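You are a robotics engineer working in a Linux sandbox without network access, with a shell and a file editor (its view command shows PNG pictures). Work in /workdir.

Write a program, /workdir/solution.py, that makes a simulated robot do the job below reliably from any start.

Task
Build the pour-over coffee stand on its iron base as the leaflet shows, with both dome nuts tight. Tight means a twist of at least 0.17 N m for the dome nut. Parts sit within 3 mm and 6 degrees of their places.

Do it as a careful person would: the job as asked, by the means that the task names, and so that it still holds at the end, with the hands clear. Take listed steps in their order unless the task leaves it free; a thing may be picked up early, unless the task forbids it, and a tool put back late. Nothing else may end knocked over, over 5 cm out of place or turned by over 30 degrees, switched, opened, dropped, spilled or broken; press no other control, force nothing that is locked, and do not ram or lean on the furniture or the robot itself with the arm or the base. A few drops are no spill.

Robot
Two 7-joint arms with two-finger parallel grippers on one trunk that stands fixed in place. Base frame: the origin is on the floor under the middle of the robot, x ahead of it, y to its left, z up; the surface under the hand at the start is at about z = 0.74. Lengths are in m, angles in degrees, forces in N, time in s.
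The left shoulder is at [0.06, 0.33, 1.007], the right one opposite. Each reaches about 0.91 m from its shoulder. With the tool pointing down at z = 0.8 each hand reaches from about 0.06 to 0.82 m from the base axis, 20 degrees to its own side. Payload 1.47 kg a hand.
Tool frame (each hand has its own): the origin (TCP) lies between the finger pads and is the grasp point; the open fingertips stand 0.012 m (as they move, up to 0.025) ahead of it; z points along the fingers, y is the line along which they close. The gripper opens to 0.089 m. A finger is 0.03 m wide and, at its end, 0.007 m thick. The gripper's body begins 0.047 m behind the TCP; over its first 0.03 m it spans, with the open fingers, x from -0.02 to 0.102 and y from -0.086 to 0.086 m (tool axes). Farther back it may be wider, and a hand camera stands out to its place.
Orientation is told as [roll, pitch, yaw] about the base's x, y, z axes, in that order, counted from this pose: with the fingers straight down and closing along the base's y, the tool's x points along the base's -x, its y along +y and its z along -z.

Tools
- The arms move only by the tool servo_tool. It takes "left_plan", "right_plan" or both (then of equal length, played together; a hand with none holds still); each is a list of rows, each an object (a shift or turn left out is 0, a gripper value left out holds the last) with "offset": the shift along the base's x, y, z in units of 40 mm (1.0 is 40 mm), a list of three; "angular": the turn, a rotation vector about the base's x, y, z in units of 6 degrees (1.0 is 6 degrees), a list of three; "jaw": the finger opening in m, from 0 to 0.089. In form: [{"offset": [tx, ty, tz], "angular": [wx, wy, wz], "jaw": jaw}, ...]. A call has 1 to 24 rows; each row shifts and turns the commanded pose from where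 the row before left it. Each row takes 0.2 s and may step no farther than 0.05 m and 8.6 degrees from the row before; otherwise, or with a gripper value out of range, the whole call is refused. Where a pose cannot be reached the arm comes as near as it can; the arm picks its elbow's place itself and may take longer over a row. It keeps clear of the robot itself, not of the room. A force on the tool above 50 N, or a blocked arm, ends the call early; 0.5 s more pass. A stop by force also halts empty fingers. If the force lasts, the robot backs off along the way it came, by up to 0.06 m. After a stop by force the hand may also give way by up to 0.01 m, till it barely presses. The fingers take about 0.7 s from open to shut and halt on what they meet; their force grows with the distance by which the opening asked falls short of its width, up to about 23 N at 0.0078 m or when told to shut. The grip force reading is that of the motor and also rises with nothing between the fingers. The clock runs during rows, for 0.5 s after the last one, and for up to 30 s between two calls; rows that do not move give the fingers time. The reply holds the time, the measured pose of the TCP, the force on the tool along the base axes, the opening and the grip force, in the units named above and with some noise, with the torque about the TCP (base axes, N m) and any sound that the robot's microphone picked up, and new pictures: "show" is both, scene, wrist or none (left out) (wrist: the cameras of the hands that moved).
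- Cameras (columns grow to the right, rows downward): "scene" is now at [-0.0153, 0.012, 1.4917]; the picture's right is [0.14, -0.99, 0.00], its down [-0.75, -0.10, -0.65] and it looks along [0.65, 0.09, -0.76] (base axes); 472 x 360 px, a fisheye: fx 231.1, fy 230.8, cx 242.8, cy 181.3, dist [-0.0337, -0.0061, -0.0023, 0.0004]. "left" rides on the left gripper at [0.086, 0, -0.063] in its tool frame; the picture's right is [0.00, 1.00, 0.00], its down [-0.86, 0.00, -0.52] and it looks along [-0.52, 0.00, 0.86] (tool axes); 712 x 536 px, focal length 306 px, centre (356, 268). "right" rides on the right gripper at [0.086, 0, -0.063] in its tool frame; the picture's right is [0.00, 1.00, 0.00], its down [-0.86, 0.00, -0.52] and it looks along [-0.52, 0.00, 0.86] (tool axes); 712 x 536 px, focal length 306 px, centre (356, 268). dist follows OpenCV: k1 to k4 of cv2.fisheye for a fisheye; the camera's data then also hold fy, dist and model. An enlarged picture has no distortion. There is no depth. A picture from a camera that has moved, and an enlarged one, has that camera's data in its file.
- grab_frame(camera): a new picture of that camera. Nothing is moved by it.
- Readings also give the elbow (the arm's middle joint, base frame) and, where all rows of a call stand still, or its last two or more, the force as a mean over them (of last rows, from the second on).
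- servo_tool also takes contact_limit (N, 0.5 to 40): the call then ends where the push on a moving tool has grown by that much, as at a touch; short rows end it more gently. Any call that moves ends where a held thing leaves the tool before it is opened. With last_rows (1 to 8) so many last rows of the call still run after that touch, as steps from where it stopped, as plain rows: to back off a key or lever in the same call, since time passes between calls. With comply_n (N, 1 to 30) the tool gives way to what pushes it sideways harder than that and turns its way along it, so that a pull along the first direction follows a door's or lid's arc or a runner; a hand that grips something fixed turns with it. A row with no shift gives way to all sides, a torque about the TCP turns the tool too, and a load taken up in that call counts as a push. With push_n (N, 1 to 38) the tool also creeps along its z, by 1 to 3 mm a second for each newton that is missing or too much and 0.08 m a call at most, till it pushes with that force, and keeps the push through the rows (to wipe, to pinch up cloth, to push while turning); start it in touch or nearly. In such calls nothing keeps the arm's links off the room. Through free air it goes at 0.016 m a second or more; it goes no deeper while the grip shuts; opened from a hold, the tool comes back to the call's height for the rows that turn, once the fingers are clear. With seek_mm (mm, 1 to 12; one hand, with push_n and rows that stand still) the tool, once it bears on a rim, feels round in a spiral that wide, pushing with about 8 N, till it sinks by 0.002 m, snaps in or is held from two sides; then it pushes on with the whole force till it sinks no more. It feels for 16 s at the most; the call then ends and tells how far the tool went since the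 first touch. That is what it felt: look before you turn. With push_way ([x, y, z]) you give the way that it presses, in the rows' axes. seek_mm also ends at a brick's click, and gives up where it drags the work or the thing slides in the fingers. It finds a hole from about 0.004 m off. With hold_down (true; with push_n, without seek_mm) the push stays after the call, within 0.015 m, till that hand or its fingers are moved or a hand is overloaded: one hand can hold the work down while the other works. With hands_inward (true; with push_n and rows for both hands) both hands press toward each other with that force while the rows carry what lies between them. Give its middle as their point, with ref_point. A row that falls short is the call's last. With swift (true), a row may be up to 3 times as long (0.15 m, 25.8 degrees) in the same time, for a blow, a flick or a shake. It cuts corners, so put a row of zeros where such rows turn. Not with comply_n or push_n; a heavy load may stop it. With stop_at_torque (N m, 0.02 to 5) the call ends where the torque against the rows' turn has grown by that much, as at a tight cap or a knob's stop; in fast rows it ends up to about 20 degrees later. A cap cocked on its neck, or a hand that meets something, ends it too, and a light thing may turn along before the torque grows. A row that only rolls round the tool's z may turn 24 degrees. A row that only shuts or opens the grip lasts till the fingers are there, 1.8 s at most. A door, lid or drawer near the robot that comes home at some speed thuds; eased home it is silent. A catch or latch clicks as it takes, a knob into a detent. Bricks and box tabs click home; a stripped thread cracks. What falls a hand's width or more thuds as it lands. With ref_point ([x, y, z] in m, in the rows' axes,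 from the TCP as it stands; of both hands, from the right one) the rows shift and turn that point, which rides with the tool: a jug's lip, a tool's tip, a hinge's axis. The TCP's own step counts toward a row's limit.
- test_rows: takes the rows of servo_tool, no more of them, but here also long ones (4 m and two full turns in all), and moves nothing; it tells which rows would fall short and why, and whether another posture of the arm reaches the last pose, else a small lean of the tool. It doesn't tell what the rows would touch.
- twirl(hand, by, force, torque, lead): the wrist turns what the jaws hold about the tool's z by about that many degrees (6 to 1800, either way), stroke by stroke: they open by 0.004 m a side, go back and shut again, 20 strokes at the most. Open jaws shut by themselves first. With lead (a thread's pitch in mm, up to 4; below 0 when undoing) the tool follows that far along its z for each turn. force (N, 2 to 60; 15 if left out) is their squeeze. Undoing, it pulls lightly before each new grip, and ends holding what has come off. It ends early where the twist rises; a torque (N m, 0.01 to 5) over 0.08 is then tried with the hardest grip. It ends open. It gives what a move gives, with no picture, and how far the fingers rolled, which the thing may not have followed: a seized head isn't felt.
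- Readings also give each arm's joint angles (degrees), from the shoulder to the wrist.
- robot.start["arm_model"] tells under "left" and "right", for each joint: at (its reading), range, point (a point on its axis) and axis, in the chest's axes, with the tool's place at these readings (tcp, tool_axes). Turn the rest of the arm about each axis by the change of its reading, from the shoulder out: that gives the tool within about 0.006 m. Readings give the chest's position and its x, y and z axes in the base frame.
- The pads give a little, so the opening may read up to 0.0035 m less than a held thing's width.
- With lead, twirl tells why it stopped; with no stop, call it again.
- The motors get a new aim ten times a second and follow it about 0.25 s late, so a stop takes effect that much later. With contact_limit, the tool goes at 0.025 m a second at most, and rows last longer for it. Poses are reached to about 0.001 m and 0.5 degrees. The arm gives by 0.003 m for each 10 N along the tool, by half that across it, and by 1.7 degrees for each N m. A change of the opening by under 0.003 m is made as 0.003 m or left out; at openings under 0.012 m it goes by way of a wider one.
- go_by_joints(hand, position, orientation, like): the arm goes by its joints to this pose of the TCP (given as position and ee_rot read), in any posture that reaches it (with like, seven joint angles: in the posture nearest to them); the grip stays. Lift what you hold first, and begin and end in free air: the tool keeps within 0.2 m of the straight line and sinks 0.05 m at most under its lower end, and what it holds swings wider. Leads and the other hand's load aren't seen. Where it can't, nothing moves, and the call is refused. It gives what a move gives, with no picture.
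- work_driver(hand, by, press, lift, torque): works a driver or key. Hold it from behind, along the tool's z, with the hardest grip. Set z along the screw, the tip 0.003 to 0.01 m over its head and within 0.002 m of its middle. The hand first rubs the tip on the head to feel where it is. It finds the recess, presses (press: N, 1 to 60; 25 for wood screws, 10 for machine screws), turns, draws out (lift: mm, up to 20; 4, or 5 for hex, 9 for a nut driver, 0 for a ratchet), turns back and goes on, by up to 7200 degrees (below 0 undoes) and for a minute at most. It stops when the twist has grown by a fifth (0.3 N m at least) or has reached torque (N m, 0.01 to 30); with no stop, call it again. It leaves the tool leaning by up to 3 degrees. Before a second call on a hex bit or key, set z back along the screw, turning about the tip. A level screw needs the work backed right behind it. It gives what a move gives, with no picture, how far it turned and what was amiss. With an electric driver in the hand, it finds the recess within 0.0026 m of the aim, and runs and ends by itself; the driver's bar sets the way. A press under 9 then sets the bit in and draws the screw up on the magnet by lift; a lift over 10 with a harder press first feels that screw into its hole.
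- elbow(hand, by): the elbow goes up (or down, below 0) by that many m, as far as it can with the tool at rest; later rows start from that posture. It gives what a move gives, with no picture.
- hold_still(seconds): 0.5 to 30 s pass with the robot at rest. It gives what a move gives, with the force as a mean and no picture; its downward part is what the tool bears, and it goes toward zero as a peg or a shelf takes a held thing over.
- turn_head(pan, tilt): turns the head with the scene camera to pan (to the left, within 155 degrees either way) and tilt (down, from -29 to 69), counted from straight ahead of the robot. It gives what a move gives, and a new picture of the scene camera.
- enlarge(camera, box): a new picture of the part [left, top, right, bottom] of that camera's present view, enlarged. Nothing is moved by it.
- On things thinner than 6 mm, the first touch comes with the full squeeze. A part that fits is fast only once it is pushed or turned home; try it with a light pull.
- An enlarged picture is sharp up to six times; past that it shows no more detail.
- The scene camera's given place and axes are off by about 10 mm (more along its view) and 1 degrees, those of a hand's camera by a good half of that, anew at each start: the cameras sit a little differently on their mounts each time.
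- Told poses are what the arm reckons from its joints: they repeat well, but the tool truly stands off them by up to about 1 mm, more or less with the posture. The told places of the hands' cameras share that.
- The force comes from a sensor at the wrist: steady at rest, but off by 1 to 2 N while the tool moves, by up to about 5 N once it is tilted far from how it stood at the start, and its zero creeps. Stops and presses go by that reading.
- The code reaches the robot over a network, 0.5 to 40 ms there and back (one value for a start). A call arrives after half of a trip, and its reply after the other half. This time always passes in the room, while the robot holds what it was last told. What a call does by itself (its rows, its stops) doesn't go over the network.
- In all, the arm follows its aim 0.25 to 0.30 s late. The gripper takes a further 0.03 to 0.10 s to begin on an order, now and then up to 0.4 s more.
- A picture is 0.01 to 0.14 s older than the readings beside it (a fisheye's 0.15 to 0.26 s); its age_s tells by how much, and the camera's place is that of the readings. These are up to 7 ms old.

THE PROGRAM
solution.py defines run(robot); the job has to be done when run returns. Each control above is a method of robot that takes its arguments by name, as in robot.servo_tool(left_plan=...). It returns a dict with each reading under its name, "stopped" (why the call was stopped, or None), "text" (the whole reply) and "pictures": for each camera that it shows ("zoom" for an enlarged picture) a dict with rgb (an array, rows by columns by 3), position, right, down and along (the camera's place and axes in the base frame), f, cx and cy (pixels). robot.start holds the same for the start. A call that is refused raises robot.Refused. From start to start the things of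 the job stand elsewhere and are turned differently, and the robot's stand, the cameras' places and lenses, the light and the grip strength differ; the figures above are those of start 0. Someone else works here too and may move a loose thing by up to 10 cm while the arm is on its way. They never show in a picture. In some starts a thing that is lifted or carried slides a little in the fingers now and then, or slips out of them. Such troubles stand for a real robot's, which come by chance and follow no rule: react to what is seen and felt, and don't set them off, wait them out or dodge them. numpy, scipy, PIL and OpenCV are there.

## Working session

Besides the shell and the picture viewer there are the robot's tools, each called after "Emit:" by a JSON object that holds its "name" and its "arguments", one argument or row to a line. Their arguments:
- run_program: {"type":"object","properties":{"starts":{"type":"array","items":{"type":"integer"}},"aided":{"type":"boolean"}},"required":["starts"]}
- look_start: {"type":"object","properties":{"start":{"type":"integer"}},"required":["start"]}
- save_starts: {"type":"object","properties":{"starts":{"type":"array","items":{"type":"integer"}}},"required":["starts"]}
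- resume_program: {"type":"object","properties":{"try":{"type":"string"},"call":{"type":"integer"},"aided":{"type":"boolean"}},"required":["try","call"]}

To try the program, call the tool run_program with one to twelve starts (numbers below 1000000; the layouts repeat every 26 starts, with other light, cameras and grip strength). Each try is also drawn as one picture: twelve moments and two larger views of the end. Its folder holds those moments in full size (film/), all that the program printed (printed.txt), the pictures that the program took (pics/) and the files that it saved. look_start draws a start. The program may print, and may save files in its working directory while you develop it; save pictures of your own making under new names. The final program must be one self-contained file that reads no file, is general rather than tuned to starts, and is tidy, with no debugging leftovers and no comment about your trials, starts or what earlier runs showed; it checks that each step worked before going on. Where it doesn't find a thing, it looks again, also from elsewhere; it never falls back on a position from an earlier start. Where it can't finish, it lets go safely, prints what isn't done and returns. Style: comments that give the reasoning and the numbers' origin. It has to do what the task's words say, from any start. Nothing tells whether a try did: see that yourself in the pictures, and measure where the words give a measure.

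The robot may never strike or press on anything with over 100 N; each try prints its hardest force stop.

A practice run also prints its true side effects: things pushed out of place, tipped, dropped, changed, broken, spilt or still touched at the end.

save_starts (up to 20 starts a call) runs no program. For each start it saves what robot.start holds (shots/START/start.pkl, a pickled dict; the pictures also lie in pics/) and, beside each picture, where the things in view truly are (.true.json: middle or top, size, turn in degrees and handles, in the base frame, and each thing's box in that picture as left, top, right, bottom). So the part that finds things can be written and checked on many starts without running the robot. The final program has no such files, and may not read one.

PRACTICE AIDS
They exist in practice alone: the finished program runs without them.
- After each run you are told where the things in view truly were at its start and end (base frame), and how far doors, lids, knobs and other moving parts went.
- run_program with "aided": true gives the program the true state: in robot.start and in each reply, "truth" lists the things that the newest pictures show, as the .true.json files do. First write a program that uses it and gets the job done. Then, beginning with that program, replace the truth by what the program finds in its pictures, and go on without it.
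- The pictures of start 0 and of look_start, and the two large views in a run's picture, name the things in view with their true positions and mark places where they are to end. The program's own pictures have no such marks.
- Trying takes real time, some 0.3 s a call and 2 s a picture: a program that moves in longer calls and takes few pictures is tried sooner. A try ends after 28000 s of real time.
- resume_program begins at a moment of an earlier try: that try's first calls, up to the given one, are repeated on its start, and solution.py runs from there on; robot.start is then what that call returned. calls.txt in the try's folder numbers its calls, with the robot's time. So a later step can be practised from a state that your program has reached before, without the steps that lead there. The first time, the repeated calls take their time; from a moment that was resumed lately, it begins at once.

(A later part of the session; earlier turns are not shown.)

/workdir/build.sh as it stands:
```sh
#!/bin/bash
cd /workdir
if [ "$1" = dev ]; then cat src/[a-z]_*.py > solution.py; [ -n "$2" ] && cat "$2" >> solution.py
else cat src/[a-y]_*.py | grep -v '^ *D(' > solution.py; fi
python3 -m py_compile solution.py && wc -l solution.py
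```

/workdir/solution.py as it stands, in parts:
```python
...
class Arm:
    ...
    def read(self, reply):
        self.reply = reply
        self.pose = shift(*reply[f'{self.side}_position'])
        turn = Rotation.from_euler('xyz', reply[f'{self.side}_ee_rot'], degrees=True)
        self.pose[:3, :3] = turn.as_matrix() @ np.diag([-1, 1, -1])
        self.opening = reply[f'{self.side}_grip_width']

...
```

View /workdir/tmp/a.png

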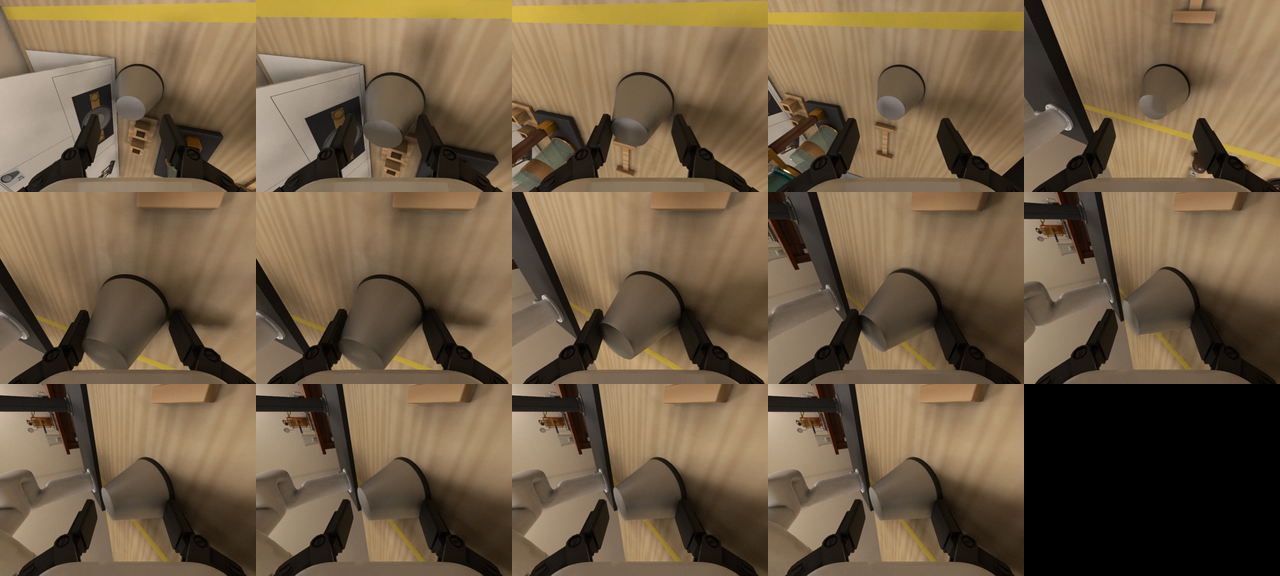

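```bash
cd /workdir && cp final_v9.py solution.py && ./build.sh && cmp final_v9.py solution.py && echo same && wc -l solution.py && python3 -c "import ast;ast.parse(open('solution.py').read())" && grep -n -i -E "truth|pickle|open\(|debug|start [0-9]|trial|run [0-9]" solution.py | head
```

```text
1669 solution.py
same
1669 solution.py
```

Emit:
{"name": "run_program", "arguments": {
  "starts": [628067,638080,648092,658104,668117,678129,688141]
}}

```text
start 628067: the program ran to its end; ended at 764 s after 328 calls; force stops 0; side effects: none; picture: runs/076_start628067/film.png
truly, at the start (base frame, m): iron stand base middle [0.657, -0.051, 0.759], turned 86.0 degrees; walnut post middle [0.773, -0.002, 0.814], turned -95.0 degrees; walnut post middle [0.768, -0.062, 0.814], turned -95.0 degrees; glass beaker middle [0.705, 0.121, 0.786], turned 126.0 degrees; brass bridge middle [0.536, -0.107, 0.758], turned -82.0 degrees; teal dripper middle [0.526, -0.285, 0.773], turned -166.0 degrees; mesh filter middle [0.722, -0.226, 0.772], turned -104.0 degrees; dome nut middle [0.443, -0.024, 0.75], turned 47.0 degrees; dome nut middle [0.472, 0.128, 0.75], turned -30.0 degrees; bridge rest middle [0.536, -0.107, 0.747], turned -82.0 degrees; red tape gun middle [0.569, 0.354, 0.769], turned 10.0 degrees; crank grip middle [0.565, -0.388, 0.758], turned -90.0 degrees; crank nut middle [0.645, -0.378, 0.749], turned -90.0 degrees; mill crank middle [0.565, -0.491, 0.751], turned -90.0 degrees; crank spacer middle [0.645, -0.435, 0.744], turned -90.0 degrees
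truly, at the end (base frame, m): iron stand base middle [0.657, -0.051, 0.759], turned 86.0 degrees; walnut post middle [0.662, 0.025, 0.82], turned -96.0 degrees; walnut post middle [0.653, -0.127, 0.82], turned 175.0 degrees; glass beaker middle [0.658, -0.051, 0.8], turned 94.0 degrees; brass bridge middle [0.657, -0.051, 0.87], turned -93.0 degrees; teal dripper middle [0.657, -0.051, 0.895], turned -123.0 degrees; mesh filter middle [0.658, -0.051, 0.91], turned -110.0 degrees; dome nut middle [0.662, 0.025, 0.884], turned 33.0 degrees; dome nut middle [0.653, -0.127, 0.884], turned -86.0 degrees; brown carton back bottom flap middle [0.436, 0.57, 0.751], turned to 0.0 degrees (shut 90.0, open 0.0); brown carton right bottom flap middle [0.44, 0.54, 0.744], turned to -0.0 degrees (shut 90.0, open 0.0); brown carton front bottom flap middle [0.436, 0.71, 0.742], turned to 0.0 degrees (shut 90.0, open 0.0); brown carton left bottom flap middle [0.44, 0.74, 0.748], turned to 0.0 degrees (shut 90.0, open 0.0); brown carton back wall middle [0.525, 0.57, 0.751], turned to 178.0 degrees (shut 90.0, open 0.0); brown carton left wall middle [0.525, 0.74, 0.748], turned to 2.0 degrees (shut 90.0, open 0.0); ring burr middle [0.56, -0.728, 0.75], turned -90.0 degrees
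truly, parts that move: brown carton right top flap turns from 90 (shut) to 0 (open) degrees: -0 at the start, -0 to -0 on the way, -0 at the end; brown carton right wall turns from 90 (shut) to 0 (open) degrees: 2 at the start, 2 to 2 on the way, 2 at the end; brown carton back top flap turns from 90 (shut) to 0 (open) degrees: 0 at the start, 0 to 0 on the way, 0 at the end; brown carton back bottom flap turns from 90 (shut) to 0 (open) degrees: 0 at the start, 0 to 0 on the way, 0 at the end; brown carton right bottom flap turns from 90 (shut) to 0 (open) degrees: -0 at the start, -0 to -0 on the way, -0 at the end; brown carton front bottom flap turns from 90 (shut) to 0 (open) degrees: 0 at the start, 0 to 0 on the way, 0 at the end; brown carton left bottom flap turns from 90 (shut) to 0 (open) degrees: 0 at the start, 0 to 0 on the way, 0 at the end; brown carton back wall turns from 90 (shut) to 0 (open) degrees: 178 at the start, 178 to 178 on the way, 178 at the end
The stand is built.

start 638080: the program ran to its end; ended at 759 s after 329 calls; force stops 0; side effects: none; picture: runs/076_start638080/film.png
truly, at the start (base frame, m): iron stand base middle [0.649, 0.029, 0.759], turned -87.0 degrees; walnut post middle [0.748, 0.012, 0.814], turned -86.0 degrees; walnut post middle [0.753, -0.048, 0.814], turned -86.0 degrees; glass beaker middle [0.406, 0.176, 0.786], turned -4.0 degrees; brass bridge middle [0.538, -0.017, 0.758], turned -90.0 degrees; teal dripper middle [0.596, -0.191, 0.773], turned 95.0 degrees; mesh filter middle [0.732, -0.183, 0.772], turned -27.0 degrees; dome nut middle [0.544, 0.144, 0.75], turned -16.0 degrees; dome nut middle [0.478, 0.227, 0.75], turned -169.0 degrees; bridge rest middle [0.538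, -0.017, 0.747], turned -90.0 degrees; crank grip middle [0.565, -0.288, 0.758], turned -90.0 degrees; crank nut middle [0.645, -0.278, 0.749], turned -90.0 degrees; red tape gun middle [0.569, 0.454, 0.769], turned 10.0 degrees; mill crank middle [0.565, -0.391, 0.751], turned -90.0 degrees; crank spacer middle [0.645, -0.335, 0.744], turned -90.0 degrees; spoked bearing ring middle [0.725, -0.298, 0.75], turned -90.0 degrees
truly, at the end (base frame, m): iron stand base middle [0.649, 0.029, 0.759], turned -87.0 degrees; walnut post middle [0.645, 0.105, 0.82], turned 1.0 degrees; walnut post middle [0.652, -0.046, 0.82], turned -89.0 degrees; glass beaker middle [0.648, 0.03, 0.8], turned -34.0 degrees; brass bridge middle [0.648, 0.029, 0.87], turned -87.0 degrees; teal dripper middle [0.648, 0.03, 0.895], turned 157.0 degrees; mesh filter middle [0.648, 0.029, 0.91], turned -11.0 degrees; dome nut middle [0.652, -0.046, 0.884], turned -51.0 degrees; dome nut middle [0.645, 0.105, 0.884], turned 154.0 degrees; brown carton back bottom flap middle [0.436, 0.67, 0.751], turned to 0.0 degrees (shut 90.0, open 0.0); brown carton back wall middle [0.525, 0.67, 0.751], turned to 178.0 degrees (shut 90.0, open 0.0); brown carton front bottom flap middle [0.436, 0.81, 0.742], turned to 0.0 degrees (shut 90.0, open 0.0); ring burr middle [0.56, -0.628, 0.75], turned -90.0 degrees; brown carton left bottom flap middle [0.44, 0.84, 0.748], turned to 0.0 degrees (shut 90.0, open 0.0); grounds drawer middle [0.597, -0.725, 0.762], turned -90.0 degrees; brown carton back top flap middle [0.614, 0.67, 0.751], turned to 0.0 degrees (shut 90.0, open 0.0)
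truly, parts that move: brown carton back bottom flap turns from 90 (shut) to 0 (open) degrees: 0 at the start, 0 to 0 on the way, 0 at the end; brown carton right bottom flap turns from 90 (shut) to 0 (open) degrees: -0 at the start, -0 to -0 on the way, -0 at the end; brown carton back wall turns from 90 (shut) to 0 (open) degrees: 178 at the start, 178 to 178 on the way, 178 at the end; brown carton front bottom flap turns from 90 (shut) to 0 (open) degrees: 0 at the start, 0 to 0 on the way, 0 at the end; brown carton left bottom flap turns from 90 (shut) to 0 (open) degrees: 0 at the start, 0 to 0 on the way, 0 at the end; brown carton back top flap turns from 90 (shut) to 0 (open) degrees: 0 at the start, 0 to 0 on the way, 0 at the end; brown carton right wall turns from 90 (shut) to 0 (open) degrees: 2 at the start, 2 to 2 on the way, 2 at the end
The stand is built.

start 648092: the program ran to its end; ended at 837 s after 391 calls; force stops 0; side effects: none; picture: runs/076_start648092/film.png
truly, at the start (base frame, m): iron stand base middle [0.652, -0.057, 0.759], turned -93.0 degrees; walnut post middle [0.763, 0.074, 0.814], turned -93.0 degrees; walnut post middle [0.76, 0.014, 0.814], turned -93.0 degrees; glass beaker middle [0.444, 0.121, 0.786], turned 40.0 degrees; brass bridge middle [0.531, -0.095, 0.758], turned -102.0 degrees; teal dripper middle [0.531, -0.292, 0.773], turned -165.0 degrees; mesh filter middle [0.664, -0.25, 0.772], turned 75.0 degrees; dome nut middle [0.602, 0.135, 0.75], turned -119.0 degrees; dome nut middle [0.519, 0.068, 0.75], turned 105.0 degrees; bridge rest middle [0.531, -0.095, 0.747], turned -102.0 degrees; crank grip middle [0.565, -0.388, 0.758], turned -90.0 degrees; crank nut middle [0.645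, -0.378, 0.749], turned -90.0 degrees
truly, at the end (base frame, m): iron stand base middle [0.652, -0.057, 0.759], turned -93.0 degrees; walnut post middle [0.649, -0.133, 0.82], turned -95.0 degrees; walnut post middle [0.656, 0.019, 0.82], turned -95.0 degrees; glass beaker middle [0.653, -0.057, 0.8], turned 51.0 degrees; brass bridge middle [0.652, -0.057, 0.87], turned -93.0 degrees; teal dripper middle [0.651, -0.057, 0.895], turned -124.0 degrees; mesh filter middle [0.652, -0.056, 0.91], turned 71.0 degrees; dome nut middle [0.656, 0.019, 0.884], turned -164.0 degrees; dome nut middle [0.649, -0.133, 0.884], turned 70.0 degrees; brown carton back bottom flap middle [0.436, 0.57, 0.751], turned to 0.0 degrees (shut 90.0, open 0.0); brown carton front bottom flap middle [0.436, 0.71, 0.742], turned to 0.0 degrees (shut 90.0, open 0.0); brown carton left bottom flap middle [0.44, 0.74, 0.748], turned to 0.0 degrees (shut 90.0, open 0.0); brown carton back wall middle [0.525, 0.57, 0.751], turned to 178.0 degrees (shut 90.0, open 0.0); brown carton left wall middle [0.525, 0.74, 0.748], turned to 2.0 degrees (shut 90.0, open 0.0); ring burr middle [0.56, -0.728, 0.75], turned -90.0 degrees; mill crank middle [0.565, -0.491, 0.751], turned -90.0 degrees
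truly, parts that move: brown carton right top flap turns from 90 (shut) to 0 (open) degrees: -0 at the start, -0 to -0 on the way, -0 at the end; brown carton right wall turns from 90 (shut) to 0 (open) degrees: 2 at the start, 2 to 2 on the way, 2 at the end; brown carton back top flap turns from 90 (shut) to 0 (open) degrees: 0 at the start, 0 to 0 on the way, 0 at the end; brown carton back bottom flap turns from 90 (shut) to 0 (open) degrees: 0 at the start, 0 to 0 on the way, 0 at the end; brown carton right bottom flap turns from 90 (shut) to 0 (open) degrees: -0 at the start, -0 to -0 on the way, -0 at the end; brown carton front bottom flap turns from 90 (shut) to 0 (open) degrees: 0 at the start, 0 to 0 on the way, 0 at the end; brown carton left bottom flap turns from 90 (shut) to 0 (open) degrees: 0 at the start, 0 to 0 on the way, 0 at the end; brown carton back wall turns from 90 (shut) to 0 (open) degrees: 178 at the start, 178 to 178 on the way, 178 at the end
Fitting the nut: a part slipped out of the left hand.
The stand is built.

start 658104: the program ran to its end; ended at 765 s after 329 calls; force stops 0; side effects: none; picture: runs/076_start658104/film.png
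truly, at the start (base frame, m): iron stand base middle [0.661, 0.067, 0.759], turned -86.0 degrees; walnut post middle [0.768, 0.114, 0.814], turned -91.0 degrees; walnut post middle [0.767, 0.054, 0.814], turned -91.0 degrees; glass beaker middle [0.739, 0.267, 0.786], turned -27.0 degrees; brass bridge middle [0.539, -0.003, 0.758], turned -98.0 degrees; teal dripper middle [0.55, -0.172, 0.773], turned 19.0 degrees; mesh filter middle [0.7, -0.122, 0.772], turned -98.0 degrees; dome nut middle [0.44, 0.054, 0.75], turned 83.0 degrees; dome nut middle [0.537, 0.155, 0.75], turned -53.0 degrees; crank grip middle [0.565, -0.288, 0.758], turned -90.0 degrees; bridge rest middle [0.539, -0.003, 0.747], turned -98.0 degrees; crank nut middle [0.645, -0.278, 0.749], turned -90.0 degrees; mill crank middle [0.565, -0.391, 0.751], turned -90.0 degrees; crank spacer middle [0.645, -0.335, 0.744], turned -90.0 degrees; grind setting ring middle [0.645, -0.4, 0.75], turned -90.0 degrees; red tape gun middle [0.569, 0.454, 0.769], turned 10.0 degrees
truly, at the end (base frame, m): iron stand base middle [0.661, 0.067, 0.759], turned -86.0 degrees; walnut post middle [0.667, -0.009, 0.82], turned -88.0 degrees; walnut post middle [0.655, 0.143, 0.82], turned -88.0 degrees; glass beaker middle [0.66, 0.068, 0.8], turned -85.0 degrees; brass bridge middle [0.661, 0.067, 0.87], turned -86.0 degrees; teal dripper middle [0.66, 0.068, 0.895], turned 23.0 degrees; mesh filter middle [0.661, 0.067, 0.91], turned -108.0 degrees; dome nut middle [0.667, -0.009, 0.884], turned 51.0 degrees; dome nut middle [0.655, 0.143, 0.884], turned -25.0 degrees; brown carton back bottom flap middle [0.436, 0.67, 0.751], turned to 0.0 degrees (shut 90.0, open 0.0); brown carton back wall middle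 [0.525, 0.67, 0.751], turned to 178.0 degrees (shut 90.0, open 0.0); brown carton front bottom flap middle [0.436, 0.81, 0.742], turned to 0.0 degrees (shut 90.0, open 0.0); ring burr middle [0.56, -0.628, 0.75], turned -90.0 degrees; brown carton left bottom flap middle [0.44, 0.84, 0.748], turned to 0.0 degrees (shut 90.0, open 0.0); grounds drawer middle [0.597, -0.725, 0.762], turned -90.0 degrees; brown carton back top flap middle [0.614, 0.67, 0.751], turned to 0.0 degrees (shut 90.0, open 0.0)
truly, parts that move: brown carton back bottom flap turns from 90 (shut) to 0 (open) degrees: 0 at the start, 0 to 0 on the way, 0 at the end; brown carton right bottom flap turns from 90 (shut) to 0 (open) degrees: -0 at the start, -0 to -0 on the way, -0 at the end; brown carton back wall turns from 90 (shut) to 0 (open) degrees: 178 at the start, 178 to 178 on the way, 178 at the end; brown carton right wall turns from 90 (shut) to 0 (open) degrees: 2 at the start, 2 to 2 on the way, 2 at the end; brown carton front bottom flap turns from 90 (shut) to 0 (open) degrees: 0 at the start, 0 to 0 on the way, 0 at the end; brown carton left bottom flap turns from 90 (shut) to 0 (open) degrees: 0 at the start, 0 to 0 on the way, 0 at the end; brown carton right top flap turns from 90 (shut) to 0 (open) degrees: -0 at the start, -0 to -0 on the way, -0 at the end; brown carton back top flap turns from 90 (shut) to 0 (open) degrees: 0 at the start, 0 to 0 on the way, 0 at the end
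The stand is built.

start 668117: the program ran to its end; ended at 756 s after 324 calls; force stops 0; side effects: none; picture: runs/076_start668117/film.png
truly, at the start (base frame, m): iron stand base middle [0.66, -0.085, 0.759], turned -90.0 degrees; walnut post middle [0.761, -0.073, 0.814], turned -77.0 degrees; walnut post middle [0.774, -0.132, 0.814], turned -77.0 degrees; glass beaker middle [0.626, 0.084, 0.786], turned -105.0 degrees; brass bridge middle [0.52, -0.082, 0.758], turned -89.0 degrees; teal dripper middle [0.604, -0.263, 0.773], turned -38.0 degrees; mesh filter middle [0.734, -0.279, 0.772], turned -91.0 degrees; dome nut middle [0.541, 0.195, 0.75], turned 158.0 degrees; dome nut middle [0.499, 0.065, 0.75], turned -4.0 degrees; bridge rest middle [0.52, -0.082, 0.747], turned -89.0 degrees; crank grip middle [0.565, -0.388, 0.758], turned -90.0 degrees; red tape gun middle [0.569, 0.354, 0.769], turned 10.0 degrees; crank nut middle [0.645, -0.378, 0.749], turned -90.0 degrees; mill crank middle [0.565, -0.491, 0.751], turned -90.0 degrees; crank spacer middle [0.645, -0.435, 0.744], turned -90.0 degrees
truly, at the end (base frame, m): iron stand base middle [0.66, -0.085, 0.759], turned -90.0 degrees; walnut post middle [0.66, -0.009, 0.82], turned -92.0 degrees; walnut post middle [0.66, -0.161, 0.82], turned -92.0 degrees; glass beaker middle [0.66, -0.084, 0.8], turned -106.0 degrees; brass bridge middle [0.659, -0.085, 0.87], turned -90.0 degrees; teal dripper middle [0.659, -0.085, 0.895], turned -52.0 degrees; mesh filter middle [0.66, -0.086, 0.91], turned -48.0 degrees; dome nut middle [0.66, -0.009, 0.884], turned 163.0 degrees; dome nut middle [0.66, -0.161, 0.884], turned -56.0 degrees; brown carton back bottom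 flap middle [0.436, 0.57, 0.751], turned to 0.0 degrees (shut 90.0, open 0.0); brown carton front bottom flap middle [0.436, 0.71, 0.742], turned to 0.0 degrees (shut 90.0, open 0.0); brown carton left bottom flap middle [0.44, 0.74, 0.748], turned to 0.0 degrees (shut 90.0, open 0.0); brown carton back wall middle [0.525, 0.57, 0.751], turned to 178.0 degrees (shut 90.0, open 0.0); brown carton left wall middle [0.525, 0.74, 0.748], turned to 2.0 degrees (shut 90.0, open 0.0); ring burr middle [0.56, -0.728, 0.75], turned -90.0 degrees; mill crank middle [0.565, -0.491, 0.751], turned -90.0 degrees
truly, parts that move: brown carton right top flap turns from 90 (shut) to 0 (open) degrees: -0 at the start, -0 to -0 on the way, -0 at the end; brown carton back top flap turns from 90 (shut) to 0 (open) degrees: 0 at the start, 0 to 0 on the way, 0 at the end; brown carton right wall turns from 90 (shut) to 0 (open) degrees: 2 at the start, 2 to 2 on the way, 2 at the end; brown carton back bottom flap turns from 90 (shut) to 0 (open) degrees: 0 at the start, 0 to 0 on the way, 0 at the end; brown carton right bottom flap turns from 90 (shut) to 0 (open) degrees: -0 at the start, -0 to -0 on the way, -0 at the end; brown carton front bottom flap turns from 90 (shut) to 0 (open) degrees: 0 at the start, 0 to 0 on the way, 0 at the end; brown carton left bottom flap turns from 90 (shut) to 0 (open) degrees: 0 at the start, 0 to 0 on the way, 0 at the end; brown carton back wall turns from 90 (shut) to 0 (open) degrees: 178 at the start, 178 to 178 on the way, 178 at the end
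The stand is built.

start 678129: the program ran to its end; ended at 920 s after 453 calls; force stops 0; side effects: none; picture: runs/076_start678129/film.png
truly, at the start (base frame, m): iron stand base middle [0.659, -0.032, 0.759], turned -98.0 degrees; walnut post middle [0.773, -0.002, 0.814], turned -94.0 degrees; walnut post middle [0.769, -0.062, 0.814], turned -94.0 degrees; glass beaker middle [0.637, 0.175, 0.786], turned -141.0 degrees; brass bridge middle [0.528, -0.051, 0.758], turned -87.0 degrees; teal dripper middle [0.609, -0.239, 0.773], turned -19.0 degrees; mesh filter middle [0.734, -0.21, 0.772], turned -89.0 degrees; dome nut middle [0.73, 0.234, 0.75], turned -173.0 degrees; dome nut middle [0.454, -0.192, 0.75], turned -74.0 degrees; crank grip middle [0.565, -0.338, 0.758], turned -90.0 degrees; mill crank middle [0.565, -0.441, 0.751], turned -90.0 degrees; crank nut middle [0.645, -0.328, 0.749], turned -90.0 degrees; crank spacer middle [0.645, -0.385, 0.744], turned -90.0 degrees; grind setting ring middle [0.645, -0.45, 0.75], turned -90.0 degrees; bridge rest middle [0.528, -0.051, 0.747], turned -87.0 degrees; spoked bearing ring middle [0.725, -0.348, 0.75], turned -90.0 degrees
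truly, at the end (base frame, m): iron stand base middle [0.659, -0.032, 0.759], turned -98.0 degrees; walnut post middle [0.669, 0.043, 0.82], turned -100.0 degrees; walnut post middle [0.649, -0.108, 0.82], turned 170.0 degrees; glass beaker middle [0.659, -0.033, 0.8], turned 169.0 degrees; brass bridge middle [0.658, -0.032, 0.87], turned -97.0 degrees; teal dripper middle [0.658, -0.032, 0.895], turned 34.0 degrees; mesh filter middle [0.659, -0.032, 0.91], turned -78.0 degrees; dome nut middle [0.669, 0.043, 0.884], turned 172.0 degrees; dome nut middle [0.649, -0.108, 0.884], turned -108.0 degrees; brown carton back bottom flap middle [0.436, 0.62, 0.751], turned to 0.0 degrees (shut 90.0, open 0.0); brown carton front bottom flap middle [0.436, 0.76, 0.742], turned to 0.0 degrees (shut 90.0, open 0.0); brown carton back wall middle [0.525, 0.62, 0.751], turned to 178.0 degrees (shut 90.0, open 0.0); brown carton left bottom flap middle [0.44, 0.79, 0.748], turned to 0.0 degrees (shut 90.0, open 0.0); ring burr middle [0.56, -0.678, 0.75], turned -90.0 degrees; brown carton left wall middle [0.525, 0.79, 0.748], turned to 2.0 degrees (shut 90.0, open 0.0); brown carton back top flap middle [0.614, 0.62, 0.751], turned to 0.0 degrees (shut 90.0, open 0.0)
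truly, parts that move: brown carton back bottom flap turns from 90 (shut) to 0 (open) degrees: 0 at the start, 0 to 0 on the way, 0 at the end; brown carton right bottom flap turns from 90 (shut) to 0 (open) degrees: -0 at the start, -0 to -0 on the way, -0 at the end; brown carton front bottom flap turns from 90 (shut) to 0 (open) degrees: 0 at the start, 0 to 0 on the way, 0 at the end; brown carton back wall turns from 90 (shut) to 0 (open) degrees: 178 at the start, 178 to 178 on the way, 178 at the end; brown carton left bottom flap turns from 90 (shut) to 0 (open) degrees: 0 at the start, 0 to 0 on the way, 0 at the end; brown carton right wall turns from 90 (shut) to 0 (open) degrees: 2 at the start, 2 to 2 on the way, 2 at the end; brown carton left wall turns from 90 (shut) to 0 (open) degrees: 2 at the start, 2 to 2 on the way, 2 at the end; brown carton back top flap turns from 90 (shut) to 0 (open) degrees: 0 at the start, 0 to 0 on the way, 0 at the end
Fitting the nut: the nut is not where it was.
Fitting the nut: a part slipped out of the right hand.
The stand is built.

start 688141: the program ran to its end; ended at 813 s after 389 calls; force stops 0; side effects: none; picture: runs/076_start688141/film.png
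truly, at the start (base frame, m): iron stand base middle [0.653, 0.02, 0.759], turned -96.0 degrees; walnut post middle [0.757, 0.073, 0.814], turned -89.0 degrees; walnut post middle [0.758, 0.013, 0.814], turned -89.0 degrees; glass beaker middle [0.669, 0.267, 0.786], turned 60.0 degrees; brass bridge middle [0.542, 0.015, 0.758], turned -90.0 degrees; teal dripper middle [0.605, -0.165, 0.773], turned 149.0 degrees; mesh filter middle [0.747, -0.187, 0.772], turned -83.0 degrees; dome nut middle [0.55, 0.134, 0.75], turned -146.0 degrees; dome nut middle [0.459, -0.032, 0.75], turned 72.0 degrees; crank grip middle [0.565, -0.288, 0.758], turned -90.0 degrees; bridge rest middle [0.542, 0.015, 0.747], turned -90.0 degrees; crank nut middle [0.645, -0.278, 0.749], turned -90.0 degrees; red tape gun middle [0.569, 0.454, 0.769], turned 10.0 degrees; mill crank middle [0.565, -0.391, 0.751], turned -90.0 degrees; crank spacer middle [0.645, -0.335, 0.744], turned -90.0 degrees; grind setting ring middle [0.645, -0.4, 0.75], turned -90.0 degrees
truly, at the end (base frame, m): iron stand base middle [0.653, 0.02, 0.759], turned -96.0 degrees; walnut post middle [0.645, -0.056, 0.82], turned -8.0 degrees; walnut post middle [0.661, 0.096, 0.82], turned -98.0 degrees; glass beaker middle [0.654, 0.021, 0.8], turned -10.0 degrees; brass bridge middle [0.653, 0.02, 0.87], turned -96.0 degrees; teal dripper middle [0.652, 0.02, 0.895], turned 172.0 degrees; mesh filter middle [0.652, 0.021, 0.91], turned -60.0 degrees; dome nut middle [0.661, 0.096, 0.884], turned 175.0 degrees; dome nut middle [0.645, -0.056, 0.884], turned 89.0 degrees; brown carton back bottom flap middle [0.436, 0.67, 0.751], turned to 0.0 degrees (shut 90.0, open 0.0); brown carton back wall middle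 [0.525, 0.67, 0.751], turned to 178.0 degrees (shut 90.0, open 0.0); brown carton front bottom flap middle [0.436, 0.81, 0.742], turned to 0.0 degrees (shut 90.0, open 0.0); ring burr middle [0.56, -0.628, 0.75], turned -90.0 degrees; brown carton left bottom flap middle [0.44, 0.84, 0.748], turned to 0.0 degrees (shut 90.0, open 0.0); grounds drawer middle [0.597, -0.725, 0.762], turned -90.0 degrees; brown carton back top flap middle [0.614, 0.67, 0.751], turned to 0.0 degrees (shut 90.0, open 0.0)
truly, parts that move: brown carton back bottom flap turns from 90 (shut) to 0 (open) degrees: 0 at the start, 0 to 0 on the way, 0 at the end; brown carton right bottom flap turns from 90 (shut) to 0 (open) degrees: -0 at the start, -0 to -0 on the way, -0 at the end; brown carton back wall turns from 90 (shut) to 0 (open) degrees: 178 at the start, 178 to 178 on the way, 178 at the end; brown carton right wall turns from 90 (shut) to 0 (open) degrees: 2 at the start, 2 to 2 on the way, 2 at the end; brown carton front bottom flap turns from 90 (shut) to 0 (open) degrees: 0 at the start, 0 to 0 on the way, 0 at the end; brown carton left bottom flap turns from 90 (shut) to 0 (open) degrees: 0 at the start, 0 to 0 on the way, 0 at the end; brown carton right top flap turns from 90 (shut) to 0 (open) degrees: -0 at the start, -0 to -0 on the way, -0 at the end; brown carton back top flap turns from 90 (shut) to 0 (open) degrees: 0 at the start, 0 to 0 on the way, 0 at the end
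Fitting the nut: a part slipped out of the left hand.
The stand is built.
```

```bash
cd /workdir && ls src && wc -l src/*
```

```text
a_head.py
b_shapes.py
c_vision.py
d_arm.py
e_find.py
f_plan.py
g_job.py
z_dev.py
   81 src/a_head.py
  151 src/b_shapes.py
  309 src/c_vision.py
  188 src/d_arm.py
  230 src/e_find.py
  153 src/f_plan.py
  569 src/g_job.py
   83 src/z_dev.py
 1764 total
```

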